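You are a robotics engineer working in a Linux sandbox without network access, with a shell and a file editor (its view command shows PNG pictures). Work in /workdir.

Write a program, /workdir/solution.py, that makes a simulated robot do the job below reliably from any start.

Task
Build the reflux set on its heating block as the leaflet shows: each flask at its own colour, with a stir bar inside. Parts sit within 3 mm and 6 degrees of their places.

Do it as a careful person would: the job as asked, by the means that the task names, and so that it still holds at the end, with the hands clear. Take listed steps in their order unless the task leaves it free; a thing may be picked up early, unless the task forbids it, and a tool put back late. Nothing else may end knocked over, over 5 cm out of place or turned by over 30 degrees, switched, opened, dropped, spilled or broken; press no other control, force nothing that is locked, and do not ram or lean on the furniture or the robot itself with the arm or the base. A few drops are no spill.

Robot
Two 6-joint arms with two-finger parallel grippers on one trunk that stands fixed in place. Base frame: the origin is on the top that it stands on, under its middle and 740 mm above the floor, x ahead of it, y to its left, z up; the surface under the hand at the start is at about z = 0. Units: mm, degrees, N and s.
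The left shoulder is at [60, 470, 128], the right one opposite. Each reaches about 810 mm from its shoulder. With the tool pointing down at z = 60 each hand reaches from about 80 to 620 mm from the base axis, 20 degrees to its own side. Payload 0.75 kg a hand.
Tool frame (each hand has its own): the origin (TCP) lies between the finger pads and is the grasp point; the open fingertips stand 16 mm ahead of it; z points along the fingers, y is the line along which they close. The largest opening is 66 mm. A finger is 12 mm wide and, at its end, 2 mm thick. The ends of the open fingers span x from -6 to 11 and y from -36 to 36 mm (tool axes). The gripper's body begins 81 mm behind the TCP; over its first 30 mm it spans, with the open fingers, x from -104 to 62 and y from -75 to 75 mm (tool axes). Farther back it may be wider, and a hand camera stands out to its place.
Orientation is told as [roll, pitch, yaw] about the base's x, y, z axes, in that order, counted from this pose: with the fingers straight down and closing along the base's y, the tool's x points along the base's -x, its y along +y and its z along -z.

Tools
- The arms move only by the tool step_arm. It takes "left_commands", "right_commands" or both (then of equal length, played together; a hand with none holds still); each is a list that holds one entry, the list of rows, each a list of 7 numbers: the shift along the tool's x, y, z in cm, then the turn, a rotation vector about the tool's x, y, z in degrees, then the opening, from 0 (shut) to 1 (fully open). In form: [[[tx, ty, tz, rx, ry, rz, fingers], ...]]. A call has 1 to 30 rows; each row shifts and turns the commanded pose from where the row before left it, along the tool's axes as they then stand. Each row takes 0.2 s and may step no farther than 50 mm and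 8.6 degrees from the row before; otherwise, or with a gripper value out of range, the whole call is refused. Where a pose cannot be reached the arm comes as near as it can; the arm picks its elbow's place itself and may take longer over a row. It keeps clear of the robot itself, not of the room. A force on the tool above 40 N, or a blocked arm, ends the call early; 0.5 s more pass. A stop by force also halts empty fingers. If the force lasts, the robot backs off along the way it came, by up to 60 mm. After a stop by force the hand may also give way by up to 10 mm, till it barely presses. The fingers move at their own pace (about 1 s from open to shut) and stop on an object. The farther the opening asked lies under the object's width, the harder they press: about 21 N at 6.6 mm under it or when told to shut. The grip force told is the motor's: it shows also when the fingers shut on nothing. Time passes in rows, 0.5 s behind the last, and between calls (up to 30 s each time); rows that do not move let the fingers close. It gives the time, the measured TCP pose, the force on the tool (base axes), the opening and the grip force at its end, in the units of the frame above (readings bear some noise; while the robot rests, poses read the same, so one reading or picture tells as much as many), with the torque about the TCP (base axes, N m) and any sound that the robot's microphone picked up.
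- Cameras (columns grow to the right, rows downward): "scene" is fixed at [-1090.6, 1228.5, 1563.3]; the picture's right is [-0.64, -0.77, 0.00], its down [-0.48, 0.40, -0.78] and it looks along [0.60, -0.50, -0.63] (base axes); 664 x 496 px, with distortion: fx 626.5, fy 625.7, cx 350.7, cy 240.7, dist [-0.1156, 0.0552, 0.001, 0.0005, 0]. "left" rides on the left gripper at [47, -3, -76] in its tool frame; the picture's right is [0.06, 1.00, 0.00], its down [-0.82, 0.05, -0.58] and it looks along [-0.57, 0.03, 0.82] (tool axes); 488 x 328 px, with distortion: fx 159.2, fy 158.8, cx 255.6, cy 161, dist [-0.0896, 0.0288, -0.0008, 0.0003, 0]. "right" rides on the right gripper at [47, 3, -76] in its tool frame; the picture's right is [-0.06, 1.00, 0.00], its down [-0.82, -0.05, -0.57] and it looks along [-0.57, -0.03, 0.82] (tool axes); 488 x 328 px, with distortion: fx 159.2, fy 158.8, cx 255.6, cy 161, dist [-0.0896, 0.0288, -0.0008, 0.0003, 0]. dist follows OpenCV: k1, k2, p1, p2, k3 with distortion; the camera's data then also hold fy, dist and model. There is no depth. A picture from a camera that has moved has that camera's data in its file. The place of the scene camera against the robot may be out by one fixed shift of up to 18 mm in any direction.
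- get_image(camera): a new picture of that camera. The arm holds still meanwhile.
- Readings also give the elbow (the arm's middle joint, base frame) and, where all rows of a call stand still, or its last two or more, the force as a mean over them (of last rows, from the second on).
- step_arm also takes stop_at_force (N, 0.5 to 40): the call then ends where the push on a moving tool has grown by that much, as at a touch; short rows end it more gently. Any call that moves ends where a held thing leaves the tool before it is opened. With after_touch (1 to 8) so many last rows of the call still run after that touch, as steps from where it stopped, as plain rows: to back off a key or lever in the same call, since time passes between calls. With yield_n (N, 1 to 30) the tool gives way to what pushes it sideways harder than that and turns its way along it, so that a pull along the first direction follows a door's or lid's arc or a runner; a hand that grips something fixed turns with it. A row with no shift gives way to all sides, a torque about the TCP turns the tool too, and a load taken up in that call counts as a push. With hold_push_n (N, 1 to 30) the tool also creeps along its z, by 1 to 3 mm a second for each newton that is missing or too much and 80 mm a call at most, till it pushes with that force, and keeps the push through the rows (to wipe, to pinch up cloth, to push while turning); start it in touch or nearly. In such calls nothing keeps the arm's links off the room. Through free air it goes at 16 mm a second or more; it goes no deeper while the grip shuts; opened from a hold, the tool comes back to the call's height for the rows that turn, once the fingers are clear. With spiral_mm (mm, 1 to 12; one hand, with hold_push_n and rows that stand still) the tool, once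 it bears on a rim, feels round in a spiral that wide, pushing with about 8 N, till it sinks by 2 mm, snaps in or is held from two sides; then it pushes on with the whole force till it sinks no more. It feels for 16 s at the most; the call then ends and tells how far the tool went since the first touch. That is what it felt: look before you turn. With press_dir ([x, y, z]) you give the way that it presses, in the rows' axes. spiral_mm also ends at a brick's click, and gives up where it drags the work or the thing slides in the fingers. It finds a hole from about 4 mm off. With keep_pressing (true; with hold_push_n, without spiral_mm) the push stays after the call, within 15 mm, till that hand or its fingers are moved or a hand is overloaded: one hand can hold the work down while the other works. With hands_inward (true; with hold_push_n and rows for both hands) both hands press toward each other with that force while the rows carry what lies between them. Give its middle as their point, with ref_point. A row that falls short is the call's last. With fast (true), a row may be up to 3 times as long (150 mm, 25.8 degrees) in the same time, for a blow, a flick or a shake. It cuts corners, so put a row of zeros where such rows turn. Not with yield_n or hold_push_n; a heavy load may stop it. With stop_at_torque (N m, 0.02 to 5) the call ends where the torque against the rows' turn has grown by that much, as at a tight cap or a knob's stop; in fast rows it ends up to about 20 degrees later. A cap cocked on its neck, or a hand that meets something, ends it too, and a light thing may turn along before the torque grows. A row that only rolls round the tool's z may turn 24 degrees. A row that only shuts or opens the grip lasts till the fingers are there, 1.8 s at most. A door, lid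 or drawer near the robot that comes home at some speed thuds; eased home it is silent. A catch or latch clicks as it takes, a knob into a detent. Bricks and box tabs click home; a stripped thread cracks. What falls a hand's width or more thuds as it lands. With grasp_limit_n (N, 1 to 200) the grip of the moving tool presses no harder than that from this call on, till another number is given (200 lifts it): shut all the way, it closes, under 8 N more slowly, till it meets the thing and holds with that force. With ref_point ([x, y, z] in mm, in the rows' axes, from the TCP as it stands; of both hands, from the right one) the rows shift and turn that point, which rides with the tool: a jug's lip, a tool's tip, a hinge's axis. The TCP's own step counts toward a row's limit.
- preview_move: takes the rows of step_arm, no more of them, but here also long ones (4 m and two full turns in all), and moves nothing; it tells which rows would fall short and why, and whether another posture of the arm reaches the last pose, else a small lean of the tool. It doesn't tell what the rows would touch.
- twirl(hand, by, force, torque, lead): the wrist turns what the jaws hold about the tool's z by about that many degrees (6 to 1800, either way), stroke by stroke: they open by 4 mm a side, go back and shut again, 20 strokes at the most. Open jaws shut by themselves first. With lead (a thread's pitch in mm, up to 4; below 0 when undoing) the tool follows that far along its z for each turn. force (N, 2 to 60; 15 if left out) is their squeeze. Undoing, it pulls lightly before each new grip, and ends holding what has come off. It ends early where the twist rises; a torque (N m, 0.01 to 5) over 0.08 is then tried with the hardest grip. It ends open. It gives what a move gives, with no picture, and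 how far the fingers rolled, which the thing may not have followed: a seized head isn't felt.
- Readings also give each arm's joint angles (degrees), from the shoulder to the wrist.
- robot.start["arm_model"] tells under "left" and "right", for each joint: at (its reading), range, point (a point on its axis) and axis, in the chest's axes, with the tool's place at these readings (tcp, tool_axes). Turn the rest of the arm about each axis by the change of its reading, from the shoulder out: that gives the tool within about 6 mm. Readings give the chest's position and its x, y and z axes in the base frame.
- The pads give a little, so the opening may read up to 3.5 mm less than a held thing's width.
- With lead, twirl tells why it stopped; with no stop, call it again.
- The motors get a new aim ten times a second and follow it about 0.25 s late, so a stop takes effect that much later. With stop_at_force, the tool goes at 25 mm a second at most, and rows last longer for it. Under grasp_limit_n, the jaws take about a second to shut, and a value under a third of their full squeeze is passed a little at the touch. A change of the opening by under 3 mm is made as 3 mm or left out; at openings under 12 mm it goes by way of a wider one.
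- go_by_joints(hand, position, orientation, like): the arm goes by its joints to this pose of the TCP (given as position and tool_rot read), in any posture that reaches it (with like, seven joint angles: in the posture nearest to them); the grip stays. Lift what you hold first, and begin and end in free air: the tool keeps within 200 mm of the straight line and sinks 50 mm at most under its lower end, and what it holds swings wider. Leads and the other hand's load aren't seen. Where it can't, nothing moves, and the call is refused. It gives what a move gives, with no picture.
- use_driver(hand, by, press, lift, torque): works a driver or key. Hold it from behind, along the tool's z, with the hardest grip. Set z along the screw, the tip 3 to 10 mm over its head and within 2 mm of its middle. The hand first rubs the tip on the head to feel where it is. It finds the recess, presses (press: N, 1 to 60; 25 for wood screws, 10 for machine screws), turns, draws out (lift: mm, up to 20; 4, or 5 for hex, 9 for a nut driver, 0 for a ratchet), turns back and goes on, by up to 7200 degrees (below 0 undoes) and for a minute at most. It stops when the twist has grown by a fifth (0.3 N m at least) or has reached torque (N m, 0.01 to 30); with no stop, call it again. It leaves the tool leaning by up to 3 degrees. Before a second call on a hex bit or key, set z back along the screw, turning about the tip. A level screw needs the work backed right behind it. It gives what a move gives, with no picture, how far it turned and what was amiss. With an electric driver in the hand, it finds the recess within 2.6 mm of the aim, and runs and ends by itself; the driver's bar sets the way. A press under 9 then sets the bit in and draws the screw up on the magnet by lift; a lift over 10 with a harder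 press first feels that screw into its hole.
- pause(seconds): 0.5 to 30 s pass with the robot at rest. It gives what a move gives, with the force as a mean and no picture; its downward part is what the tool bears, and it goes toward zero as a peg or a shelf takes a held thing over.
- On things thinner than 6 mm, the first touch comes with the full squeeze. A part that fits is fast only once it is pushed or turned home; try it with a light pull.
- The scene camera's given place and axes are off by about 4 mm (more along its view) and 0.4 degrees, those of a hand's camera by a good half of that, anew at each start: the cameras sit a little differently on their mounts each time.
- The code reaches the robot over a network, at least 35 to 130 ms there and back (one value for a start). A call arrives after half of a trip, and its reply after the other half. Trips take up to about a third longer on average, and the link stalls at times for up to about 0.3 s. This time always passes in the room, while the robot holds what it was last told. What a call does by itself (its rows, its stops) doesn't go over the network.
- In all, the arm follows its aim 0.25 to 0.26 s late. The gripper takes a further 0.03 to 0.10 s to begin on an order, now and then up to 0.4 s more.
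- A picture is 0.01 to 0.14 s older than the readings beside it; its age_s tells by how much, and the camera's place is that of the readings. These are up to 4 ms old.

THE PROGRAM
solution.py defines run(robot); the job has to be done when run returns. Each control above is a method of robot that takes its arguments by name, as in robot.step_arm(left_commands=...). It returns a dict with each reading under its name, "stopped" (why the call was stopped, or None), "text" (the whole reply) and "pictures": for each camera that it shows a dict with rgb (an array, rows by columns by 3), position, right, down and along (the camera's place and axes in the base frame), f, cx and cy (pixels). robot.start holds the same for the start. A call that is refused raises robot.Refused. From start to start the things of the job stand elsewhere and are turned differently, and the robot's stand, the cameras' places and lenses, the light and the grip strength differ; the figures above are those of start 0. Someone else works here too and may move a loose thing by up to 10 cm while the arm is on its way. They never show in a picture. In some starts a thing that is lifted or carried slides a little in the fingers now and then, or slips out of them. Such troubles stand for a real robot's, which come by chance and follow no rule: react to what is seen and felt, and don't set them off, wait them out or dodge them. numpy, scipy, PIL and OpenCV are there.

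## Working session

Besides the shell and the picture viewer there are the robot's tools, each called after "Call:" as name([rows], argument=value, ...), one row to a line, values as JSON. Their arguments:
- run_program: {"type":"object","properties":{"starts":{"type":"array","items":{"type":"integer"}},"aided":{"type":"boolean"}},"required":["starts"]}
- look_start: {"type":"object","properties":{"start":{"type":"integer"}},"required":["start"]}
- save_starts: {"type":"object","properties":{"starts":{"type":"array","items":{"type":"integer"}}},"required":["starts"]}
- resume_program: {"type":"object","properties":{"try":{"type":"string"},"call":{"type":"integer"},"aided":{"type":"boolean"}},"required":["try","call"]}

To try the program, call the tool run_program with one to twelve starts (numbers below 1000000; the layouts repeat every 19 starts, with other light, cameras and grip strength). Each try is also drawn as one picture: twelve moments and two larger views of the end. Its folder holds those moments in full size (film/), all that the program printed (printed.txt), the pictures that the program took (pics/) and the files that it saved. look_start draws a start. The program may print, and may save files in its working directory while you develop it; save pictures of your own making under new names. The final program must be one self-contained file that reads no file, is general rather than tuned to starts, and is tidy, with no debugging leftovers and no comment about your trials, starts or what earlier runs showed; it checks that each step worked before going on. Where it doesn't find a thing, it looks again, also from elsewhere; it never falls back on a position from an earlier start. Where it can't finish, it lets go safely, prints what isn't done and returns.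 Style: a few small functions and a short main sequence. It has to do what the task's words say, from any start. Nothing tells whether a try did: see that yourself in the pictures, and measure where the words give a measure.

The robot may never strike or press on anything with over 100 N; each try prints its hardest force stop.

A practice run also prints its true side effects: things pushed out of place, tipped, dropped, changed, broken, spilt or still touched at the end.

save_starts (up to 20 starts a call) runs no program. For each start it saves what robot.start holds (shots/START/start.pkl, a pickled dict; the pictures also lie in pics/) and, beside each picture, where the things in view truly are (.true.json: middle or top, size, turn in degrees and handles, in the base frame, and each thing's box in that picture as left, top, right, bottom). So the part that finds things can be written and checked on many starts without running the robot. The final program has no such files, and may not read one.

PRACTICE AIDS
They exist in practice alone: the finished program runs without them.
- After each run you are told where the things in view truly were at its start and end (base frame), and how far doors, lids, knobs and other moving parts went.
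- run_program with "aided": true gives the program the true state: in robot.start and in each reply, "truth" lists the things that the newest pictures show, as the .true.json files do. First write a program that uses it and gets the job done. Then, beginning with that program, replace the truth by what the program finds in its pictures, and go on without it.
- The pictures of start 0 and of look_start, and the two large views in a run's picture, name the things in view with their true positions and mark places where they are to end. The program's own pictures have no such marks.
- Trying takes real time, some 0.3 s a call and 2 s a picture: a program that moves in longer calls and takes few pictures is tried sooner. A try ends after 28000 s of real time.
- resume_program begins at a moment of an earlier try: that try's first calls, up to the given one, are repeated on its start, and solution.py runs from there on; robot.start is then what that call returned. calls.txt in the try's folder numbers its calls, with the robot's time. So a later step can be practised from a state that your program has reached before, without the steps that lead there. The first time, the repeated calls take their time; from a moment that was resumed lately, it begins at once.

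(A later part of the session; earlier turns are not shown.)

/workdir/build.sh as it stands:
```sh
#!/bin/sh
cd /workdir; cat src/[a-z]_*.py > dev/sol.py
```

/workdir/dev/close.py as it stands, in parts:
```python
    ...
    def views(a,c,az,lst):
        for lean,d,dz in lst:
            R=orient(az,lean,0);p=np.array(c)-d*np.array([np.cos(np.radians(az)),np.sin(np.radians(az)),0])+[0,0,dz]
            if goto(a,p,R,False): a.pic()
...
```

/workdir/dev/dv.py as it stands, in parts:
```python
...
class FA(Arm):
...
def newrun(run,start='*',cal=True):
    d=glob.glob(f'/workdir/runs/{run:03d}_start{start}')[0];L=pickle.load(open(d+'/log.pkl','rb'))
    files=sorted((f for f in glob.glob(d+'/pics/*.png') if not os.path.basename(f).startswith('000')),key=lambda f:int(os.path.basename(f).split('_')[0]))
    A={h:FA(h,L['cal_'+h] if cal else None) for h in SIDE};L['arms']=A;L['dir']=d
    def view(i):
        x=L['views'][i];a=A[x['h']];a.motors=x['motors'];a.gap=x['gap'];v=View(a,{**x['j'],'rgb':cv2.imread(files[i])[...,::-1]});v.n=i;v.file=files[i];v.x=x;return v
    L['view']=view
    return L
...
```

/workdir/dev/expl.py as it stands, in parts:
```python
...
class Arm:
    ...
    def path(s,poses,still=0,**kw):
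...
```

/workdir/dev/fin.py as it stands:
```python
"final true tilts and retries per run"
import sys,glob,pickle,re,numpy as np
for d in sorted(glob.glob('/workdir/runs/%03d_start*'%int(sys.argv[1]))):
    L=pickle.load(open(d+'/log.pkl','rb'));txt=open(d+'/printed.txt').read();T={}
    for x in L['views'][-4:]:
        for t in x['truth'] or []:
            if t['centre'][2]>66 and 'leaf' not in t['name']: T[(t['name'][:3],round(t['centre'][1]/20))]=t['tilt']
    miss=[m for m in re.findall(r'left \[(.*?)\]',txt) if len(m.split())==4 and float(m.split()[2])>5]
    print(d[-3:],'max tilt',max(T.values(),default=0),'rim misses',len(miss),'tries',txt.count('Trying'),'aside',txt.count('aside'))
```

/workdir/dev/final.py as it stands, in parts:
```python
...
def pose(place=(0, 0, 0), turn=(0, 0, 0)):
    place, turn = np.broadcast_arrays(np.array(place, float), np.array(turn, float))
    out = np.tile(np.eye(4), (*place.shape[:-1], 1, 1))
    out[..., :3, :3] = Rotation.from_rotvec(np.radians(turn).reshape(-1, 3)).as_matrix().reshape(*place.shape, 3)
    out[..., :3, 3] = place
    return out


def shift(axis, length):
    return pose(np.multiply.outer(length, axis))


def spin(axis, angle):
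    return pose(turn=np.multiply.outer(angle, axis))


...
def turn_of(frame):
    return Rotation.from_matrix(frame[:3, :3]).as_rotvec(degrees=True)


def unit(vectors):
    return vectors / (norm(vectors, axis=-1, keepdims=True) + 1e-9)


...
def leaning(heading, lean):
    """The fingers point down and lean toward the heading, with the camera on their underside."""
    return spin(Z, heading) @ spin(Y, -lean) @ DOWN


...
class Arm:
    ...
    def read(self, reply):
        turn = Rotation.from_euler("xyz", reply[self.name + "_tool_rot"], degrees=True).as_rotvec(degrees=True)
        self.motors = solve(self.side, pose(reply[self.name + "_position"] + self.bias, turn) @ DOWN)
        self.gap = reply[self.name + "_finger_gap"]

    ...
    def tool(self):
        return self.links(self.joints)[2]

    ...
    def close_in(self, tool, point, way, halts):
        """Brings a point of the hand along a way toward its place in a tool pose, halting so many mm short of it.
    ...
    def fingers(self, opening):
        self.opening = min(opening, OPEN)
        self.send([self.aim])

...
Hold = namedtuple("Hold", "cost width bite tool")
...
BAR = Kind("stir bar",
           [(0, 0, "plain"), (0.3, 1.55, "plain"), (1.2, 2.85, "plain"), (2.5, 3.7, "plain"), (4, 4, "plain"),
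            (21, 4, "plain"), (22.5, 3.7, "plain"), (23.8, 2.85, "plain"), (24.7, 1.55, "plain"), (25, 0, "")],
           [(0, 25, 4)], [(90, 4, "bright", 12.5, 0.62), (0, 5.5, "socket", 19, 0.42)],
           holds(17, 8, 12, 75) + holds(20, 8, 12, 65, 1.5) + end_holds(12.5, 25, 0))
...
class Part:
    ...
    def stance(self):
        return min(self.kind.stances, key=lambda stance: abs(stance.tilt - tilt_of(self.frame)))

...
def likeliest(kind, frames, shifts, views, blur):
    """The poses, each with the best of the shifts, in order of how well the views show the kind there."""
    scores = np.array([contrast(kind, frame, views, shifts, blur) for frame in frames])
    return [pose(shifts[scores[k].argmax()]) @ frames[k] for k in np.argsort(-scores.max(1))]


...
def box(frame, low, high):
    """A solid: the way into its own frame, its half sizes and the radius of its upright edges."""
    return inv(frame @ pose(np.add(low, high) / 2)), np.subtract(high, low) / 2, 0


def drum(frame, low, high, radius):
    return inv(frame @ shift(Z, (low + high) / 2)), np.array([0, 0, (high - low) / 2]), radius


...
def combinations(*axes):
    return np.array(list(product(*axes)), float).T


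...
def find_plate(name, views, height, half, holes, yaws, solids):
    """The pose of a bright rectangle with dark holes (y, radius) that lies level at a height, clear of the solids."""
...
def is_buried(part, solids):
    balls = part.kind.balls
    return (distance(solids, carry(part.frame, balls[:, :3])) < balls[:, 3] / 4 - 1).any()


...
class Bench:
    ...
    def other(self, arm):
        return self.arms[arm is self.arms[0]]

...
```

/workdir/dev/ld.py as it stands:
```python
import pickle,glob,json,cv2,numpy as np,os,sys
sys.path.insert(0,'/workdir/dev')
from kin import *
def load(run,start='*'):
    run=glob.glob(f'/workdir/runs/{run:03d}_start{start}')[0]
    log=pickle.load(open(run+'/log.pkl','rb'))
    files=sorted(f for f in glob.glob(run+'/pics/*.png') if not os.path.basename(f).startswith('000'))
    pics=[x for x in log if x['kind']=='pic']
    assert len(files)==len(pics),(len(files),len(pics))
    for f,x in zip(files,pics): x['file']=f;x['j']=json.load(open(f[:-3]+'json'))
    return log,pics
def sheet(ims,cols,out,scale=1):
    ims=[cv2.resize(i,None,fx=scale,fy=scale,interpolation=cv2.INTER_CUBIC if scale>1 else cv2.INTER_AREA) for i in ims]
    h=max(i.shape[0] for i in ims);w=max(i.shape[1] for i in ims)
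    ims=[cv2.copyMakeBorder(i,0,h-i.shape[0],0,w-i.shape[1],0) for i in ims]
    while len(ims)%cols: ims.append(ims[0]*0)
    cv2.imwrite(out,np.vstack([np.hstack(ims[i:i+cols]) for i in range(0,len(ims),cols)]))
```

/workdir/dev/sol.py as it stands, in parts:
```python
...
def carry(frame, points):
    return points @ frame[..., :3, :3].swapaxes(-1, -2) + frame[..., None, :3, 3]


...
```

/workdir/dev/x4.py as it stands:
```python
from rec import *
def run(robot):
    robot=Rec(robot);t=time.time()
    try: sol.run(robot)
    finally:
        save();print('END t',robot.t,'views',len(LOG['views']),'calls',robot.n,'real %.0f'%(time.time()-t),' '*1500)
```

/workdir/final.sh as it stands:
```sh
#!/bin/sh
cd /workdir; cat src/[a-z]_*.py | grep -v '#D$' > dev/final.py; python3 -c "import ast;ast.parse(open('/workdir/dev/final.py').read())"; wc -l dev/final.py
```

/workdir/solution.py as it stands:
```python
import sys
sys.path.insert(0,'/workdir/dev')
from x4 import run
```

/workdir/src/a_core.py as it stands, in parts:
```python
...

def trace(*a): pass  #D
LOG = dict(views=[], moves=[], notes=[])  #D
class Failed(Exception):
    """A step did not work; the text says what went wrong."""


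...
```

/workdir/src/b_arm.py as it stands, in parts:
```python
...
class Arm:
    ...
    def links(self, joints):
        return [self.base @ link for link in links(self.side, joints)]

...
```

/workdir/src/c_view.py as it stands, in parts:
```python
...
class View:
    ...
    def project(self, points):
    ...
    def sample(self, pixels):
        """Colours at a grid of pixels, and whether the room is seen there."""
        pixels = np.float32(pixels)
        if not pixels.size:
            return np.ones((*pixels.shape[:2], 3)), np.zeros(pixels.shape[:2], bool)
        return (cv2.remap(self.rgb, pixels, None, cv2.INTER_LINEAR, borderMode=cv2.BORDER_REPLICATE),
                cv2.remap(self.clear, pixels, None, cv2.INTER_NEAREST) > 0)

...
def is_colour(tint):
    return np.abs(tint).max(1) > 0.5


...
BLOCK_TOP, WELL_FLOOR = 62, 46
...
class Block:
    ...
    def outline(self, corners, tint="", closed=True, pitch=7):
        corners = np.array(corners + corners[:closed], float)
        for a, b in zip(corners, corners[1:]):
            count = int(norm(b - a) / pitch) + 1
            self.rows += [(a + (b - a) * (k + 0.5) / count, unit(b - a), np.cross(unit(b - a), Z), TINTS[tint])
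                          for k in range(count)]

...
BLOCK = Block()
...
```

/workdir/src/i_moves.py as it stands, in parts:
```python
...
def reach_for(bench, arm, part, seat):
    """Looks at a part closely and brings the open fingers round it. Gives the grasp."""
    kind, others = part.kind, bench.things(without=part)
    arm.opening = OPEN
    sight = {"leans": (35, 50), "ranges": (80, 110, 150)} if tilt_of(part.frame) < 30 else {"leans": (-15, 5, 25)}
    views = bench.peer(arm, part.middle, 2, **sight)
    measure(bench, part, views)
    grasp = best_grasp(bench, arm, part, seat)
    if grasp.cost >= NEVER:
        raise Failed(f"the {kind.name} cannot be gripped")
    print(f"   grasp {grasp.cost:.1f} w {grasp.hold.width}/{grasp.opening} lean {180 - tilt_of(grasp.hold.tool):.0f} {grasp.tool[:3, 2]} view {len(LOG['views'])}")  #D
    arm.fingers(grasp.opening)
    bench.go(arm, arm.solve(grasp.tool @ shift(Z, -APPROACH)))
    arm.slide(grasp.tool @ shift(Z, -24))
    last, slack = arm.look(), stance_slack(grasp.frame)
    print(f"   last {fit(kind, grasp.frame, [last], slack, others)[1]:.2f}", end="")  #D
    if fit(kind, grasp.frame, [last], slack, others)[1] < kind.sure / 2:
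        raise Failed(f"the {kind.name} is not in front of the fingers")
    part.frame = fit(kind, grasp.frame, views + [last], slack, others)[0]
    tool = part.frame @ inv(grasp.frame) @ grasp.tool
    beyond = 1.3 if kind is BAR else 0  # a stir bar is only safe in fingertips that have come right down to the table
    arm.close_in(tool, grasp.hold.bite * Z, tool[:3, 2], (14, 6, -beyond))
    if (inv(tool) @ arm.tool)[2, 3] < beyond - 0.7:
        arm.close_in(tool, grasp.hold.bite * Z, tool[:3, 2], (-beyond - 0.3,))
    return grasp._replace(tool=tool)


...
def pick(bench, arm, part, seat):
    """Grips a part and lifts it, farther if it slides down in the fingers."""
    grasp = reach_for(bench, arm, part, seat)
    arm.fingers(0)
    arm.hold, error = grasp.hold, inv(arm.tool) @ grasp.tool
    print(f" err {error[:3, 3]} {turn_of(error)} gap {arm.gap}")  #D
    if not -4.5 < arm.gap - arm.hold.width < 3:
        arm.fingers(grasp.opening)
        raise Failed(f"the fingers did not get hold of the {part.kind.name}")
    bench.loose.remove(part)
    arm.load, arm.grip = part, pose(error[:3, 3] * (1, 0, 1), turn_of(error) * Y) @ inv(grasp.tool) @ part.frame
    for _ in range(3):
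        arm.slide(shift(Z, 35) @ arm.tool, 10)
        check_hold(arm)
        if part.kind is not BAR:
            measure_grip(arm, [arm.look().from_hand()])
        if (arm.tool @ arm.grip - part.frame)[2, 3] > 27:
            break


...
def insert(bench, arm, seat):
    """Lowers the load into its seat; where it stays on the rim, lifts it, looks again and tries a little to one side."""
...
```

```bash
cd /workdir; cd dev; python3 fin.py 19; cd ..; grep -n -E "Trying|!!|aside|TAKEN|no side|Stopped" runs/019_start*/printed.txt | cut -c1-210; grep -n -B12 -A25 '!!' runs/019_start253/printed.txt | cut -c1-200
```

```text
248 max tilt 0 rim misses 0 tries 1 aside 0
249 max tilt 0 rim misses 5 tries 0 aside 0
251 max tilt 0 rim misses 3 tries 0 aside 0
252 max tilt 0 rim misses 1 tries 1 aside 0
253 max tilt 0 rim misses 0 tries 3 aside 0
255 max tilt 0 rim misses 2 tries 0 aside 0
256 max tilt 0 rim misses 2 tries 1 aside 0
257 max tilt 0 rim misses 4 tries 1 aside 0
258 max tilt 0 rim misses 1 tries 0 aside 0
261 max tilt 0 rim misses 0 tries 1 aside 0
263 max tilt 0 rim misses 2 tries 0 aside 1
264 max tilt 0 rim misses 0 tries 0 aside 0
runs/019_start248/printed.txt:14:Trying again, since the red flask is no longer where it was.
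runs/019_start249/printed.txt:37:   no side view
runs/019_start252/printed.txt:37:Trying again, since the green flask is no longer where it was.
runs/019_start252/printed.txt:116:   grip1 0.20 [-0.41 -0.    0.31] -0.2 slid 0.60 [41.18  0.12 -1.1 ] 16.2 TAKEN
runs/019_start252/printed.txt:120:   grip2 0.47 [-1.47  0.59  1.29] -1.5 slid 0.62 [-20.47   0.11  24.06] -19.1 TAKEN
runs/019_start253/printed.txt:14:Trying again, since the red flask is no longer where it was.
runs/019_start253/printed.txt:58:   last 1.00!! 765.9 stopped in row 1 (left hand): the force on the tool passed its limit at 40 N (the readings are from after the stop); the commanded pose is now the measured 
runs/019_start253/printed.txt:59:Trying again, since the left arm was stopped: stopped in row 1 (left hand): the force on the tool passed its limit at 40 N (the readings are from after the stop); the commanded 
runs/019_start253/printed.txt:72:Trying again, since the stir bar is no longer where it was.
runs/019_start256/printed.txt:37:Trying again, since the green flask is no longer where it was.
runs/019_start257/printed.txt:24:Trying again, since the blue flask is no longer where it was.
runs/019_start257/printed.txt:109:   grip1 0.12 [-0.34  0.14  0.17] -0.1 slid 0.81 [ 9.9  -0.12 12.5 ] 0.0 TAKEN
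runs/019_start258/printed.txt:124:   grip2 0.49 [-0.17 -0.16 -3.25] 3.1 slid 0.70 [-1.11 -0.17 -3.25] -1.1 TAKEN
runs/019_start261/printed.txt:64:Trying again, since the stir bar is no longer where it was.
runs/019_start263/printed.txt:48:   aside [130. 200.   4.] [ 0. -0. -1.]
runs/019_start264/printed.txt:51:!! 551.7 None ["left hand out of reach, approached as far as the arm can: row 4 (row 4: the arm would meet the robot's body; short by 4.0 mm and 6.0 degrees)"]
46-664 stir bar left [238.37 226.82   3.88] view 150 call 389
47-   measure 1.00 moved [ 0.22  0.01 -0.93]
48-   grasp 5.6 w 8/22 lean 85 [-0.07 -0.06 -1.  ] view 152
49-   last 1.00 err [ 0.14  0.21 -0.78] [ 0.1   0.18 -0.04] gap 6.5
50-   place 2.2 [ 1.   -0.   -0.08] [ 92.  16. 121. -85.  87. 137.] view 153
51-   host 0.47 moved [ 0.32  0.48 -0.36] side 0.78 off [-0.76  0.48  0.3 ] from [ -63.23 -193.89   42.49]
52-   grip2 0.68 [-0.85 -0.54 -0.77] 0.2
53-   left [ 0.24  1.02 -0.21  0.  ]
54-   shade 0.19 share 0.83
55-740 stir bar left [219.62 362.68   5.01] view 160 call 428
56-   measure 0.99 moved [ 0.26  0.38 -1.43]
57-   grasp 5.6 w 8/34 lean 95 [ 0.03  0.08 -1.  ] view 162
58:   last 1.00!! 765.9 stopped in row 1 (left hand): the force on the tool passed its limit at 40 N (the readings are from after the stop); the commanded pose is now the measured one []
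59-Trying again, since the left arm was stopped: stopped in row 1 (left hand): the force on the tool passed its limit at 40 N (the readings are from after the stop); the commanded pose is now the meas
60-768 stir bar left [119.08 221.06  16.8 ] view 163 call 444
61-   measure 0.88 moved [ 0.53  0.91 -1.02]
62-   grasp 8.2 w 8/34 lean 25 [ 0.34  0.25 -0.91] view 165
63-   last 0.55 err [ 0.35 -0.63 -2.  ] [0.35 0.3  0.23] gap 6.5
64-   place 0.7 [ 0.42 -0.07 -0.9 ] [ 74.  12.  89. -24.  69.  71.] view 166
65-   host 0.68 moved [-0.21 -0.02 -0.38] side 0.74 off [-0.44  0.92  0.43] from [-137.85 -155.65    0.11]
66-   grip2 0.70 [ 0.4   0.77 -0.69] 1.4
67-   left [-0.71  0.63 -0.36  0.  ]
68-   shade 0.21 share 0.86
69-831 stir bar left [219.92 363.13   3.56] view 173 call 481
70-   measure 0.13 moved [-3.6   4.61  0.32]
71-   again 0.61 moved [-16.51   0.01   1.06]
72-Trying again, since the stir bar is no longer where it was.
73-  loose stir bar [200.57 364.71   3.72] 90 0.80
74-989 stir bar left [200.57 364.71   3.72] view 219 call 579
75-   measure 1.00 moved [ 0.07  0.11 -0.22]
76-   grasp 10.6 w 8/34 lean 105 [ 0.08  0.24 -0.97] view 221
77-   last 1.00 err [ 0.18 -0.28 -0.17] [-0.09  0.36 -0.05] gap 6.5
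78-   place 3.6 [ 0.84 -0.48  0.26] [  87.   32.  113. -125.   85.  152.] view 222
79-   host 1.00 moved [-0.24  0.77 -0.01] side 0.79 off [ 0.49 -0.49  0.64] from [ -28.46 -137.35   84.6 ]
80-   grip2 0.55 [-0.4  -0.24 -0.11] 0.7 slid 0.42 [-2.    0.02  6.98] -12.0
81-   left [-0.86 -0.54 -0.56  0.  ]
82-   shade 0.22 share 0.81
83-1061 thermometer right [ 398.35 -202.59    7.56] view 228 call 618
```

```bash
cd /workdir/dev && cat dv.py | head -60; cat slides.py; ls; sed -n 55,60p ../runs/019_start253/printed.txt | cut -c1-300; sed -n 436,446p ../runs/019_start253/calls.txt | cut -c1-250
```

```text
from ld import load,sheet,glob,pickle,json,os,ik,SIDE
import sol,time
from sol import *
from scipy.optimize import least_squares
np.set_printoptions(precision=2,suppress=True,linewidth=190)
class FA(Arm):
    def __init__(s,h,e=None): s.name=h;s.side=SIDE[h];s.adopt(np.zeros(17) if e is None else e);s.load=None
def newrun(run,start='*',cal=True):
    d=glob.glob(f'/workdir/runs/{run:03d}_start{start}')[0];L=pickle.load(open(d+'/log.pkl','rb'))
    files=sorted((f for f in glob.glob(d+'/pics/*.png') if not os.path.basename(f).startswith('000')),key=lambda f:int(os.path.basename(f).split('_')[0]))
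    A={h:FA(h,L['cal_'+h] if cal else None) for h in SIDE};L['arms']=A;L['dir']=d
    def view(i):
        x=L['views'][i];a=A[x['h']];a.motors=x['motors'];a.gap=x['gap'];v=View(a,{**x['j'],'rgb':cv2.imread(files[i])[...,::-1]});v.n=i;v.file=files[i];v.x=x;return v
    L['view']=view
    return L
def raw(v,sc=1): 
    im=cv2.resize(cv2.imread(v.file)[::-1,::-1],None,fx=sc,fy=sc,interpolation=cv2.INTER_AREA if sc<1 else cv2.INTER_CUBIC);cv2.putText(im,str(v.n),(4,16),0,.6,(0,255,255),1);return im
def oldview(A,x):
    h=x['cam'];A[h].motors=ik(h,x['p'],x['R'],False);return View(A[h],{**x['j'],'rgb':cv2.imread(x['file'])[...,::-1]})
def overlay(v,shape,T,sc=6,pad=12,found=True,size=None):
    P,u,n,w=match(v,shape,T,2);E=v.project(carry(T,shape.edges(carry(inv(T),v.camera[:3,3][None])[0])[0]))
    c=v.project(carry(T,np.array([shape.middle*0,shape.middle*2])));E=np.r_[E,c];E=E[(E>-999).all(1)]
    if not len(E): return np.zeros((8,8,3),np.uint8)
    lo=np.clip(E.min(0)-pad,0,[480,320]).astype(int);hi=np.clip(E.max(0)+pad,lo+8,[488,328]).astype(int)
    if size: sc=size/max(hi-lo)
    im=np.uint8(np.clip(v.rgb[lo[1]:hi[1],lo[0]:hi[0],::-1]*125,0,255));o=cv2.resize(im,None,fx=sc,fy=sc,interpolation=cv2.INTER_CUBIC)
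    if len(P) and found is not None:
      for a,b,ww in zip(v.project(carry(T,P)),u,w):
        f=lambda a:tuple(((a-lo+.5)*sc*8-4).astype(int))
        cv2.circle(o,f(a),9,(0,255,0) if ww>0 else (0,0,255),-1,cv2.LINE_AA,3)
        if ww>0 and found: cv2.line(o,f(a),f(b),(0,255,255),1,cv2.LINE_AA,3)
    return o[::-1,::-1]
def layout(s):
    L=newrun(10 if s<10 else 11,190+s);L['V']=[L['view'](i) for i in range(len(L['views']))];return L
TRUTH=json.load(open('/workdir/dev/truth.json'))
def true_things(s,block=None):
    "name, pose (middle; z axis = part axis) in the calibrated frame"
    M=np.eye(4)
    if block is not None: M=block@inv(pose((np.round((block[0,3]-8)/50)*50+8,np.round((block[1,3]-13)/50)*50+13,0)))
    out=[]
    for t in TRUTH[str(s%19)]:
        F=M@pose(t['centre'])@spin(Z,t['yaw']-90)@spin(Y,t['tilt'])
        if not any(n==t['name'] and norm(F[:3,3]-G[:3,3])<12 for n,G in out): out.append((t['name'],F))
    return out
def kind_of(n): return None if 'stand' in n or 'leaf' in n or 'block' in n else FLASKS[n.split('-')[0]] if 'flask' in n else BAR if 'bar' in n else CONDENSER if 'cond' in n else TUBE if 'tube' in n else THERMOMETER
def true_solids(s,B,cond=False):
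    D=dict(true_things(s,B));S=ROBOT+[box(B,*c) for c in BLOCK_BULK]
    F=D['reflux leaflet']@spin(Z,180)@pose((-96,0,-133));S.append(box(F@pose((0,0,4),29*Y),(0,-215,-20),(150,215,300)))
    for n,l,h in(('guard tube stand',188,34),('stir bar stand',132,14),('condenser stand',177,30))[:2+cond]: S+=stand(D[n]@shift(Z,-h/2),l,h)
    return S
"true drop of the load in the fingers, per carry (against the belief at the pick)"
from dv import *
import sys
KN={k.name:k for k in COUNTS}
def offset(L):
    B=L['block']
    for t in L['views'][-1]['truth']+[t for x in L['views'] for t in x['truth'] or []]:
        if 'thermo' in t['name'] and t['centre'][2]==69: return at(B,(0,-120,68))-t['centre']
    return B[:3,3]-(np.round((B[0,3]-8)/50)*50+8,np.round((B[1,3]-13)/50)*50+13,0)
for run in map(int,sys.argv[1:]):
  for d in sorted(glob.glob('/workdir/runs/%03d_start*'%run)):
    s=d.split('start')[1];L=newrun(run,s);off=offset(L);C=[];cur=None
    for i,x in enumerate(L['views']):
        if not x['load']:
            if cur and x['h']==cur['h']: cur=None
            continue
        a=L['arms'][x['h']];a.motors=x['motors'];k=KN[x['load']]
        if cur is None or cur['k'] is not k: cur=dict(h=x['h'],k=k,g=x['grip'],e=[],i=i);C.append(cur)
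        c=at(a.tool@cur['g'],k.middle)-off;ts=[t for t in x['truth'] if kind_of(t['name']) is k]
        if ts: t=min(ts,key=lambda t:norm(t['centre']-c));cur['e'].append((t['centre']-c)[2])
    print(s,' '.join(c['k'].name[:2]+('%.0f'%np.median(c['e'][:4]) if np.abs(c['e'][:4]).max()<2.5 else str(np.int32(np.rint(c['e'])))) for c in C if c['e']).replace('-0','0'))
__pycache__
bench
blk.py
blk2.py
blkall.py
blocks.json
cal3.pkl
cam.py
cands.py
chk.py
close.py
dv.py
expl.py
fake.py
fin.py
final.py
fit3.pkl
fitall.pkl
fric.py
hist.py
kerr.py
kerr2.py
kin.py
ld.py
prof.py
rec.py
slides.py
sol.py
src_run17
t.py
t2.py
t3.py
t_back.py
t_detect.py
t_grip.py
t_grip2.py
t_low.py
t_plan.py
t_spot.py
tb.py
top.py
truth.json
tune.py
x1.py
x2.py
x3.py
x4.py
740 stir bar left [219.62 362.68   5.01] view 160 call 428
   measure 0.99 moved [ 0.26  0.38 -1.43]
   grasp 5.6 w 8/34 lean 95 [ 0.03  0.08 -1.  ] view 162
   last 1.00!! 765.9 stopped in row 1 (left hand): the force on the tool passed its limit at 40 N (the readings are from after the stop); the commanded pose is now the measured one []
Trying again, since the left arm was stopped: stopped in row 1 (left hand): the force on the tool passed its limit at 40 N (the readings are from after the stop); the commanded pose is now the measured one.
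768 stir bar left [119.08 221.06  16.8 ] view 163 call 444
436 757.1 s step_arm
437 758.8 s step_arm
438 758.9 s get_image
439 760.4 s step_arm
440 762.0 s step_arm
441 763.4 s step_arm
442 764.8 s step_arm
443 765.9 s step_arm
444 768.0 s step_arm
445 771.3 s step_arm
446 773.7 s step_arm
```

```bash
cd /workdir/dev && cat > t_barf.py <<'E'
"forces and heights at the end of each bar grasp"
from dv import *
import sys
for run in map(int,sys.argv[1:]):
  for d in sorted(glob.glob('/workdir/runs/%03d_start*'%run)):
    s=d.split('start')[1];L=newrun(run,s);M=L['moves'];
    for i,m in enumerate(M):
        if (5<m[7]<8 and M[i-1][0]==m[0] and M[i-1][7]>12) or (s=='253' and abs(m[1]-765.9)<.1):
            a=L['arms'][m[0]];o=''
            for k in range(i-4,i+1):
                a.motors=M[k][4];T=a.tool;aim=a.links(M[k][3]+a.offset+M[k][5])[2]
                tip=carry(T,np.array([(x,y*M[i-1][7]/2,16) for x in(-5,8) for y in(1,-1)]))[:,2].min()
                o+='| %5.1f %5.1f %4.0f '%(tip,aim[2,3]-T[2,3],M[k][6][2])
            print(s,m[0][0],'%4.0f'%m[1],o,T[:3,2],T[:2,3].round())
E
python3 t_barf.py 19; python3 slides.py 19
```

```text
248 l  660 |  24.4  -5.0    4 |  13.6  -4.2    4 |   6.3  -4.4    4 |  -0.9  -4.6    8 |  -0.8  -4.8    7  [-0.05 -0.07 -1.  ] [314. 389.]
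248 l  735 |  23.6  -4.0    4 |  14.4  -4.4    3 |   6.5  -4.6    4 |  -1.4  -4.4    7 |  -1.6  -4.2    7  [-0.05 -0.08 -1.  ] [ 18. 229.]
248 l  810 |  23.0  -4.6    3 |  14.0  -5.3    3 |   6.0  -5.5    5 |  -1.3  -5.5    5 |  -1.4  -5.4    6  [-0.26  0.03 -0.96] [238. 218.]
249 l  506 |  24.5  -6.1    3 |  13.5  -5.3    4 |   6.1  -5.5    3 |  -1.3  -5.5    8 |  -1.1  -5.6    9  [-0.08 -0.03 -1.  ] [162. 128.]
249 l  569 |  39.4  -2.9    4 |  29.3  -1.7    1 |  24.6  -2.9    4 |  16.5  -2.5    4 |  16.2  -2.3    6  [-0.13  0.41 -0.9 ] [255. 393.]
249 l  634 |  12.6  -1.8    4 |   6.8  -3.1    4 |  -0.3  -4.2   10 |  -0.3  -5.7   14 |  -2.0  -4.0   10  [-0.22  0.06 -0.97] [114. 289.]
251 l  500 |  22.0  -2.0    3 |  15.0  -4.0    4 |   6.1  -3.7    4 |  -0.5  -4.1   10 |  -0.4  -4.1    9  [ 0.06 -0.05 -1.  ] [259. 448.]
251 l  565 |  14.8  -5.4    3 |   6.3  -5.9    3 |  -0.6  -6.8    9 |  -0.6  -8.0   10 |  -0.6  -8.0   10  [-0.09 -0.02 -1.  ] [298. 284.]
251 l  637 |  13.7  -3.1    3 |   7.1  -4.6    4 |   0.2  -5.9    7 |  -0.0  -7.5   21 |  -1.5  -6.0   12  [-0.16  0.26 -0.95] [148. 351.]
252 l  647 |  22.7  -3.5    3 |  13.6  -3.8    3 |   6.2  -3.9    4 |  -0.7  -4.4    4 |  -1.0  -4.0    4  [-0.05 -0.07 -1.  ] [ 75. 189.]
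252 l  714 |  13.6  -2.8    4 |   6.5  -3.3    4 |  -0.7  -3.9   16 |  -0.7  -4.8   18 |  -0.8  -4.7   15  [ 0.06  0.06 -1.  ] [127. 288.]
252 l  803 |  14.4  -3.7    4 |   6.1  -3.7    4 |  -0.4  -4.5   12 |  -0.4  -5.6    9 |  -0.7  -5.3   12  [-0.07  0.04 -1.  ] [ 78. 267.]
253 l  697 |  24.2  -5.2    3 |  13.5  -4.3    4 |   6.1  -4.4    3 |  -0.7  -4.8    7 |  -0.7  -4.8    5  [-0.07 -0.06 -1.  ] [244. 231.]
253 l  766 |  14.1  -3.4    4 |   5.6  -3.1    5 |  -0.2  -4.2   13 |  -0.2  -5.5   24 |  -0.1  -1.3    1  [ 0.04  0.08 -1.  ] [222. 367.]
253 l  789 |  37.4  -3.0    4 |  30.0  -4.3    3 |  21.6  -3.6    3 |  15.0  -3.2    4 |  15.0  -3.1    3  [ 0.34  0.26 -0.9 ] [117. 221.]
253 l 1016 |  13.1  -2.2    1 |   7.2  -3.2    4 |   0.0  -4.1   13 |  -0.0  -5.5   18 |   0.1  -5.6   18  [ 0.09  0.24 -0.97] [201. 367.]
255 l  502 |  13.7  -4.0    4 |   6.7  -4.8    4 |  -0.1  -6.1   14 |  -0.2  -7.6   17 |  -0.2  -7.5   13  [ 0.02 -0.09 -1.  ] [ 71. 200.]
255 l  577 |  12.7  -2.7    2 |   7.5  -4.2    4 |  -0.2  -5.2   16 |  -0.2  -6.6   17 |  -0.0  -6.7   14  [-0.01  0.08 -1.  ] [221. 333.]
255 l  662 |  13.6  -4.2    3 |   6.4  -4.6    4 |  -0.4  -5.5    8 |  -0.4  -6.8   11 |  -0.5  -6.6   15  [ 0.08 -0.05 -1.  ] [233. 222.]
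256 l  651 |  23.0  -4.0    3 |  14.6  -5.0    4 |   6.2  -5.2    3 |  -1.0  -5.5    4 |  -1.4  -5.0    8  [-0.07 -0.05 -1.  ] [300. 302.]
256 l  711 |  22.3  -3.7    3 |  15.0  -5.8    3 |   6.0  -5.9    4 |  -1.4  -5.8    7 |  -1.4  -5.7    8  [-0.04 -0.08 -1.  ] [300. 238.]
256 l  783 |  13.6  -3.3    3 |   4.6  -2.1    1 |  -0.6  -3.2    3 |  -1.1  -4.0   16 |  -1.4  -3.6   16  [-0.01  0.08 -1.  ] [245. 416.]
257 l  672 |  13.8  -4.5    4 |   6.4  -4.8    2 |  -0.4  -5.6    4 |  -0.4  -6.8   10 |  -0.6  -6.6   15  [-0.05 -0.05 -1.  ] [174. 194.]
257 l  742 |  12.5  -2.4    2 |   6.1  -3.2    4 |   0.3  -5.3   16 |   0.2  -7.6   27 |  -1.0  -6.2   18  [-0.21 -0.06 -0.98] [195. 320.]
257 l  818 |  21.2  -4.6    3 |  13.0  -5.4    2 |   7.2  -6.6    3 |  -0.8  -7.1    5 |  -0.9  -6.9    6  [-0.1  -0.   -0.99] [434. 121.]
258 l  514 |  22.2  -2.9    4 |  12.7  -2.7    4 |   6.6  -3.5    4 |  -1.1  -3.7   10 |  -1.0  -3.8    9  [-0.08 -0.04 -1.  ] [194. 246.]
258 l  585 |  23.0  -3.0    4 |  13.1  -2.6    3 |   6.3  -2.8    4 |  -0.9  -3.2    7 |  -1.0  -2.9    6  [ 0.09  0.01 -1.  ] [143. 286.]
258 l  656 |  13.3  -2.4    2 |   7.4  -3.7    4 |  -0.1  -4.7   10 |  -0.2  -6.0   17 |  -0.2  -6.0   17  [ 0.02  0.08 -1.  ] [ 79. 279.]
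261 l  465 |  14.1  -4.8    4 |   5.3  -4.1    4 |  -0.7  -4.7    3 |  -1.5  -4.8    7 |  -1.5  -4.8   10  [ 0.01 -0.1  -1.  ] [303. 297.]
261 l  532 |  14.0  -4.9    4 |   6.1  -4.7    4 |  -0.5  -5.4    4 |  -1.2  -5.7    6 |  -1.2  -5.6    5  [ 0.07 -0.04 -1.  ] [359. 292.]
261 l  767 |  23.7  -7.1    4 |  13.4  -6.5    2 |   4.9  -5.5    2 |  -0.5  -6.3    4 |  -0.6  -6.4    3  [ 0.11 -0.25 -0.96] [384. 165.]
263 l  549 |  23.6  -4.3    4 |  13.7  -4.1    4 |   5.9  -3.8    4 |  -1.1  -3.8    3 |  -1.2  -3.8    5  [-0.09 -0.   -1.  ] [135. 201.]
263 l  625 |  13.7  -2.3    4 |   6.3  -2.2    3 |  -0.1  -2.7    3 |  -0.5  -3.3    9 |  -0.5  -3.3   11  [-0.19  0.18 -0.97] [126. 324.]
263 l  708 |  13.2  -4.8    3 |   5.3  -4.7    4 |   0.6  -6.6    9 |  -0.2  -8.0   13 |  -0.3  -7.9   12  [-0.33 -0.28 -0.9 ] [291. 257.]
264 l  502 |  22.9  -3.0    3 |  13.2  -2.8    3 |   6.8  -3.3    4 |  -0.8  -3.5    8 |  -0.9  -3.4    9  [-0.04 -0.08 -1.  ] [-13. 270.]
264 l  565 |  32.2  -3.4    3 |  22.8  -1.6    1 |  19.0  -2.8    4 |  17.6  -2.9    4 |  17.2  -2.5    4  [-0.42 -0.   -0.91] [174. 363.]
264 l  630 |  23.7  -4.3    3 |  13.7  -4.0    4 |   6.3  -4.2    4 |  -0.8  -4.5    5 |  -0.8  -4.5   10  [-0.08 -0.03 -1.  ] [142. 211.]
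248 re0 bl0 gr0 st0 st0 st-1 th-2 co-1 co0 co0 gu-1 gu-2 gu-1
249 re1 bl0 gr0 st0 st0 st1 th-1 co0 co1 co0 gu-1 gu0 gu0
251 re0 bl0 gr0 st0 st0 st0 th0 co0 co0 co0 gu-1 gu0 gu0
252 re-1 bl-1 gr0 st0 st0 st0 th-1 co0 co0 co[-31 -31 -32 -31 -31 -31 -32 -32 -32 -31 -32] gu0 gu0 gu-1
253 re0 bl1 gr0 st1 st1 st1 th-1 co-1 co0 co0 gu-1 gu-1 gu-1
255 re0 bl0 gr0 st0 st1 st0 th0 co0 co0 co-1 gu-1 gu-2 gu-1
256 re1 bl0 gr0 st2 st1 st0 th0 co0 co0 co0 gu0 gu-1 gu0
257 re1 bl0 gr1 st1 st-1 st0 th[-1 -3 -3 -4 -3 -4 -3 -4 -3 -3 -2 -3] co1 co[-13 -14 -14 -13 -14 -14 -14] co-1 gu0 gu-1 gu[-1 -3  0 -1 -1 -1]
258 re1 bl1 gr0 st1 st0 st0 th0 co0 co0 co0 gu0 gu0 gu0
261 re0 bl0 gr0 st0 st0 st-1 th-1 co0 co0 co0 gu[-1  0 -4 -4 -4] gu[ 0 -2 -4 -4 -4 -4] gu-1
263 re0 bl0 gr0 st0 st1 st-1 th0 co1 co1 co1 gu0 gu0 gu0
264 re0 bl0 gr0 st0 st0 st1 th0 co0 co0 co0 gu-1 gu0 gu[ 1  0 -3 -3 -4]
```

```bash
cd /workdir && python3 - <<'E'
def sub(f,a,b):
    s=open(f).read();assert s.count(a)==1,(f,a,s.count(a));open(f,'w').write(s.replace(a,b))
sub('src/i_moves.py','''    beyond = 1.3 if kind is BAR else 0  # a stir bar is only safe in fingertips that have come right down to the table
    arm.close_in(tool, grasp.hold.bite * Z, tool[:3, 2], (14, 6, -beyond))
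    if (inv(tool) @ arm.tool)[2, 3] < beyond - 0.7:
        arm.close_in(tool, grasp.hold.bite * Z, tool[:3, 2], (-beyond - 0.3,))
''','''    beyond = 1 if kind is BAR else 0  # a stir bar is only safe in fingertips that have come right down to the table
    arm.close_in(tool, grasp.hold.bite * Z, tool[:3, 2], (14, 6, -beyond))
    if (inv(tool) @ arm.tool)[2, 3] < -0.7:
        arm.close_in(tool, grasp.hold.bite * Z, tool[:3, 2], (-0.3,))
''')
sub('src/i_moves.py','''    grasp = reach_for(bench, arm, part, seat)
    arm.fingers(0)
''','''    grasp = reach_for(bench, arm, part, seat)
    with suppress(Failed):
        arm.fingers(0)
''')
E
./build.sh; ./final.sh; awk 'length>124 {print NR": "length": "$0}' dev/final.py
```

```text
1424 dev/final.py
172: 125:             rows = 12 * max(max(norm(step[:3, 3]), 5.5 * norm(turn_of(step))) for step in inv(tools[:-1]) @ tools[1:]) / pace
375: 126:             self.outline([(x, y + 15.85 * side, BLOCK_TOP) for x, side in ((-38.6, -1), (-26.3, -1), (-26.3, 1), (-38.6, 1))],
377: 128:         self.outline([(37.85 * a, y, BLOCK_TOP) for a, y in ((-1, -101.5), (1, -101.5), (1, 108.1), (-1, 108.1))], closed=False)
501: 128:             rows.append(np.array([z[:, None] * Z + r[:, None] * out, along, outward[0] * Z + outward[1] * out, tint + 0 * out]))
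533: 131:     return [Hold(4, width, 12, shift(Z, z) @ leaning(0, 90) @ spin(Z, twist) @ pose((-1, 0, -12 - radius))) for twist in (90, 270)]
557: 143:                   (28, 14, ""), (93, 14, ""), (98, 9.7, "plain"), (118.5, 9.8, ""), (120, 10.6, "bright"), (120, 7.0, "dark"), (102, 6.3, "")],
593: 128:         (inner, clear), (outer, also) = (view.sample(view.project(shifts[:, None] + points + way)) for way in (-across, across))
595: 134:         strength = np.where(tint.any(1), (fall * unit(tint)).sum(2) / np.where(is_colour(tint), 0.05, 0.15), norm(fall, axis=2) / 0.4)
623: 127:     ranked = likeliest(kind, frames, combinations(*2 * [np.arange(-within, within + 0.1, step)], [0]).T, views[:4], 0.8 * step)
681: 136:     return [box(tool, (-12, -45, -75), (16, 45, 16)), box(tool, (-115, -85, -240), (68, 85, -70)), drum(fore @ spin(Y, 90), 0, 340, 45)]
821: 127:         scores = [cv2.filter2D(level, -1, bright / bright.sum() - other / other.sum()) for other in (rim, dark) if other.any()]
832: 128:     return [box(frame, (-28, -length / 2, 0), (28, length / 2, 4)), box(frame, (-21, -length / 2, 0), (21, length / 2, height))]
838: 130:     leaflet = find_plate("leaflet", views, 9, (9, 210), [], range(-30, 31), solids + [box(block, (-700, -900, 0), (70, 900, 50))])
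900: 133:             if part.share > max([stance.sure] + [other.share for other in rivals]) and not (stance.tilt and is_buried(part, solids)):
1209: 129:     """The other hand's view of the load and its seat, along the line on which the fingers close; none if it cannot get there."""
1221: 125:     """Measures the seat in the hand's own views, and the load against the seat with both cameras. Gives the seat's point."""
1265: 128:     """A tool pose that lays the load, as flat as the hand allows, on a free spot from which it is easily taken for its seat."""
1414: 137:     print("Not built in: " + ", ".join(f"{count} x {kind.name}" for kind, count in left.items()) if left else "The reflux set is built.")
```

```bash
cd /workdir && python3 - <<'E'
def sub(f,a,b):
    s=open(f).read();assert s.count(a)==1,(f,a,s.count(a));open(f,'w').write(s.replace(a,b))
sub('src/b_arm.py','''            rows = 12 * max(max(norm(step[:3, 3]), 5.5 * norm(turn_of(step))) for step in inv(tools[:-1]) @ tools[1:]) / pace
            aims += list(np.linspace(aims[-1], aim, int(rows) + 2)[1:])
''','''            longest = max(max(norm(step[:3, 3]), 5.5 * norm(turn_of(step))) for step in inv(tools[:-1]) @ tools[1:])
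            aims += list(np.linspace(aims[-1], aim, int(12 * longest / pace) + 2)[1:])
''')
sub('src/c_view.py','''            self.outline([(x, y + 15.85 * side, BLOCK_TOP) for x, side in ((-38.6, -1), (-26.3, -1), (-26.3, 1), (-38.6, 1))],
                         colour, closed=False, pitch=3)
        self.outline([(37.85 * a, y, BLOCK_TOP) for a, y in ((-1, -101.5), (1, -101.5), (1, 108.1), (-1, 108.1))], closed=False)
        self.outline([(37.85 * a, y, 58) for a, y in ((-1, -104), (-1, -137.2), (1, -137.2), (1, -104))], closed=False)
''','''            label = (-38.6, -15.85), (-26.3, -15.85), (-26.3, 15.85), (-38.6, 15.85)
            self.outline([(x, y + aside, BLOCK_TOP) for x, aside in label], colour, closed=False, pitch=3)
        top, step = ((-1, -101.5), (1, -101.5), (1, 108.1), (-1, 108.1)), ((-1, -104), (-1, -137.2), (1, -137.2), (1, -104))
        self.outline([(37.85 * a, y, BLOCK_TOP) for a, y in top], closed=False)
        self.outline([(37.85 * a, y, 58) for a, y in step], closed=False)
''')
sub('src/d_parts.py','''            rows.append(np.array([z[:, None] * Z + r[:, None] * out, along, outward[0] * Z + outward[1] * out, tint + 0 * out]))
''','''            points = z[:, None] * Z + r[:, None] * out
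            rows.append(np.array([points, along, outward[0] * Z + outward[1] * out, tint + 0 * out]))
''')
sub('src/d_parts.py','''    return [Hold(4, width, 12, shift(Z, z) @ leaning(0, 90) @ spin(Z, twist) @ pose((-1, 0, -12 - radius))) for twist in (90, 270)]
''','''    return [Hold(4, width, 12, shift(Z, z) @ leaning(0, 90) @ spin(Z, twist) @ pose((-1, 0, -12 - radius)))
            for twist in (90, 270)]
''')
sub('src/d_parts.py','''                  (28, 14, ""), (93, 14, ""), (98, 9.7, "plain"), (118.5, 9.8, ""), (120, 10.6, "bright"), (120, 7.0, "dark"), (102, 6.3, "")],
''','''                  (28, 14, ""), (93, 14, ""), (98, 9.7, "plain"), (118.5, 9.8, ""), (120, 10.6, "bright"),
                  (120, 7.0, "dark"), (102, 6.3, "")],
''')
sub('src/d_parts.py','''        (inner, clear), (outer, also) = (view.sample(view.project(shifts[:, None] + points + way)) for way in (-across, across))
''','''        inner, clear = view.sample(view.project(shifts[:, None] + points - across))
        outer, also = view.sample(view.project(shifts[:, None] + points + across))
''')
sub('src/d_parts.py','''        strength = np.where(tint.any(1), (fall * unit(tint)).sum(2) / np.where(is_colour(tint), 0.05, 0.15), norm(fall, axis=2) / 0.4)
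''','''        as_tinted = (fall * unit(tint)).sum(2) / np.where(is_colour(tint), 0.05, 0.15)
        strength = np.where(tint.any(1), as_tinted, norm(fall, axis=2) / 0.4)
''')
sub('src/d_parts.py','''    ranked = likeliest(kind, frames, combinations(*2 * [np.arange(-within, within + 0.1, step)], [0]).T, views[:4], 0.8 * step)
''','''    offsets = np.arange(-within, within + 0.1, step)
    ranked = likeliest(kind, frames, combinations(offsets, offsets, [0]).T, views[:4], 0.8 * step)
''')
sub('src/e_plan.py','''    return [box(tool, (-12, -45, -75), (16, 45, 16)), box(tool, (-115, -85, -240), (68, 85, -70)), drum(fore @ spin(Y, 90), 0, 340, 45)]
''','''    return [box(tool, (-12, -45, -75), (16, 45, 16)), box(tool, (-115, -85, -240), (68, 85, -70)),
            drum(fore @ spin(Y, 90), 0, 340, 45)]
''')
sub('src/f_find.py','''        scores = [cv2.filter2D(level, -1, bright / bright.sum() - other / other.sum()) for other in (rim, dark) if other.any()]
''','''        kernels = [bright / bright.sum() - other / other.sum() for other in (rim, dark) if other.any()]
        scores = [cv2.filter2D(level, -1, kernel) for kernel in kernels]
''')
sub('src/f_find.py','''    return [box(frame, (-28, -length / 2, 0), (28, length / 2, 4)), box(frame, (-21, -length / 2, 0), (21, length / 2, height))]
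''','''    return [box(frame, (-half, -length / 2, 0), (half, length / 2, top)) for half, top in ((28, 4), (21, height))]
''')
sub('src/f_find.py','''    leaflet = find_plate("leaflet", views, 9, (9, 210), [], range(-30, 31), solids + [box(block, (-700, -900, 0), (70, 900, 50))])
''','''    near_side = box(block, (-700, -900, 0), (70, 900, 50))
    leaflet = find_plate("leaflet", views, 9, (9, 210), [], range(-30, 31), solids + [near_side])
''')
sub('src/f_find.py','''            if part.share > max([stance.sure] + [other.share for other in rivals]) and not (stance.tilt and is_buried(part, solids)):
''','''            needed = max([stance.sure] + [other.share for other in rivals])
            if part.share > needed and not (stance.tilt and is_buried(part, solids)):
''')
sub('src/i_moves.py','''    """The other hand's view of the load and its seat, along the line on which the fingers close; none if it cannot get there."""''',
'''    """The other hand's view of the load and its seat, along the line on which the fingers close, if it can get there."""''')
sub('src/i_moves.py','''    """Measures the seat in the hand's own views, and the load against the seat with both cameras. Gives the seat's point."""''',
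'''    """Measures the seat in the hand's own views, and the load against it with both cameras. Gives the seat's point."""''')
sub('src/i_moves.py','''    """A tool pose that lays the load, as flat as the hand allows, on a free spot from which it is easily taken for its seat."""''',
'''    """A tool pose that lays the load, as flat as the hand allows, on a free spot that is handy for its seat."""''')
sub('src/j_main.py','''    print("Not built in: " + ", ".join(f"{count} x {kind.name}" for kind, count in left.items()) if left else "The reflux set is built.")
''','''    names = ", ".join(f"{count} x {kind.name}" for kind, count in left.items())
    print(f"Not built in: {names}." if left else "The reflux set is built.")
''')
sub('src/a_core.py','''

def trace(*a): pass  #D
LOG = dict(views=[], moves=[], notes=[])  #D
class Failed''','''def trace(*a): pass  #D
LOG = dict(views=[], moves=[], notes=[])  #D


class Failed''')
E
./build.sh; ./final.sh; awk 'length>124 {print NR": "length": "$0}' dev/final.py; sed -n 1,25p dev/final.py; grep -n -E "LOG|trace|print" dev/final.py; cd dev; python3 - <<'E'
import final,numpy as np,sys
sys.path.insert(0,'/workdir/dev')
print(final.BLOCK.rows.shape, final.BLOCK.rows.sum())
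import importlib.util,glob
src=''.join(open(f).read() for f in sorted(glob.glob('src_run17/[a-z]_*.py')))
g={};exec(src,g);print(g['BLOCK'].rows.shape,g['BLOCK'].rows.sum(),np.abs(g['BLOCK'].rows-final.BLOCK.rows).max())
E
cat t_detect.py | head -40
```

```text
1436 dev/final.py
"""Builds the reflux set on its heating block, using the two hand cameras.

Lengths are in mm and angles in degrees. A pose is a 4 x 4 matrix; most functions also take stacks of them.
"""
from collections import Counter, namedtuple
from contextlib import suppress
from copy import copy
from itertools import product

import cv2
import numpy as np
from numpy.linalg import inv, norm
from scipy.ndimage import maximum_filter
from scipy.spatial.transform import Rotation

X, Y, Z = np.eye(3)


class Failed(Exception):
    """A step did not work; the text says what went wrong."""


# ---------------------------------------------------------------- poses

def pose(place=(0, 0, 0), turn=(0, 0, 0)):
1400:            print(f"Trying again, since {trouble}.")
1426:    print(f"Not built in: {names}." if left else "The reflux set is built.")
1435:        print(f"Stopped, since {trouble}.")
(4, 339, 3) 12486.249999998941
(4, 339, 3) 12486.249999998941 0.0
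from cands import *
import sys
for run,s in SETS[int(sys.argv[1])::2] if len(sys.argv)<3 else [(int(sys.argv[1]),int(sys.argv[2]))]:
    L=load_set(run,s);V=L['V'];B=L['block'];T=true_things(s,B);D=dict(T);t=time.time();o=[]
    try: FX,so,parts=find_fixtures(V,B)
    except Failed as e: print(run,s,e);continue
    for k,cnt in COUNTS.items():
        m=cnt-sum(p.kind is k for p in parts)
        if m: parts+=search(k,m,V,FX+[x for p in parts for x in p.solids()],so)
        R=[p for p in parts if p.kind is k];tr=[F[:3,3] for n,F in T if kind_of(n) is k]
        d=[min(norm(p.middle-x) for x in tr) for p in R]
        o.append(k.name[:3]+' '+' '.join('%d%s'%(p.share*100,'' if e<4 else '!%.0f'%e) for p,e in zip(R,d))+' MISS'*(cnt-len(R)))
    if run<12: pickle.dump((B,FX,so,[(p.kind.name,p.frame) for p in parts]),open(f'/workdir/dev/bench/bench{s-190}.pk','wb'))
    print(run,s,s%19,'|'.join(o),'%.0fs'%(time.time()-t),flush=True)
```

```bash
cd /workdir && cp solution.py dev/stub.py && cp dev/final.py solution.py && mkdir -p versions && cp solution.py versions/v1.py && cp -r src versions/src_v1
```

```text
(no output)
```

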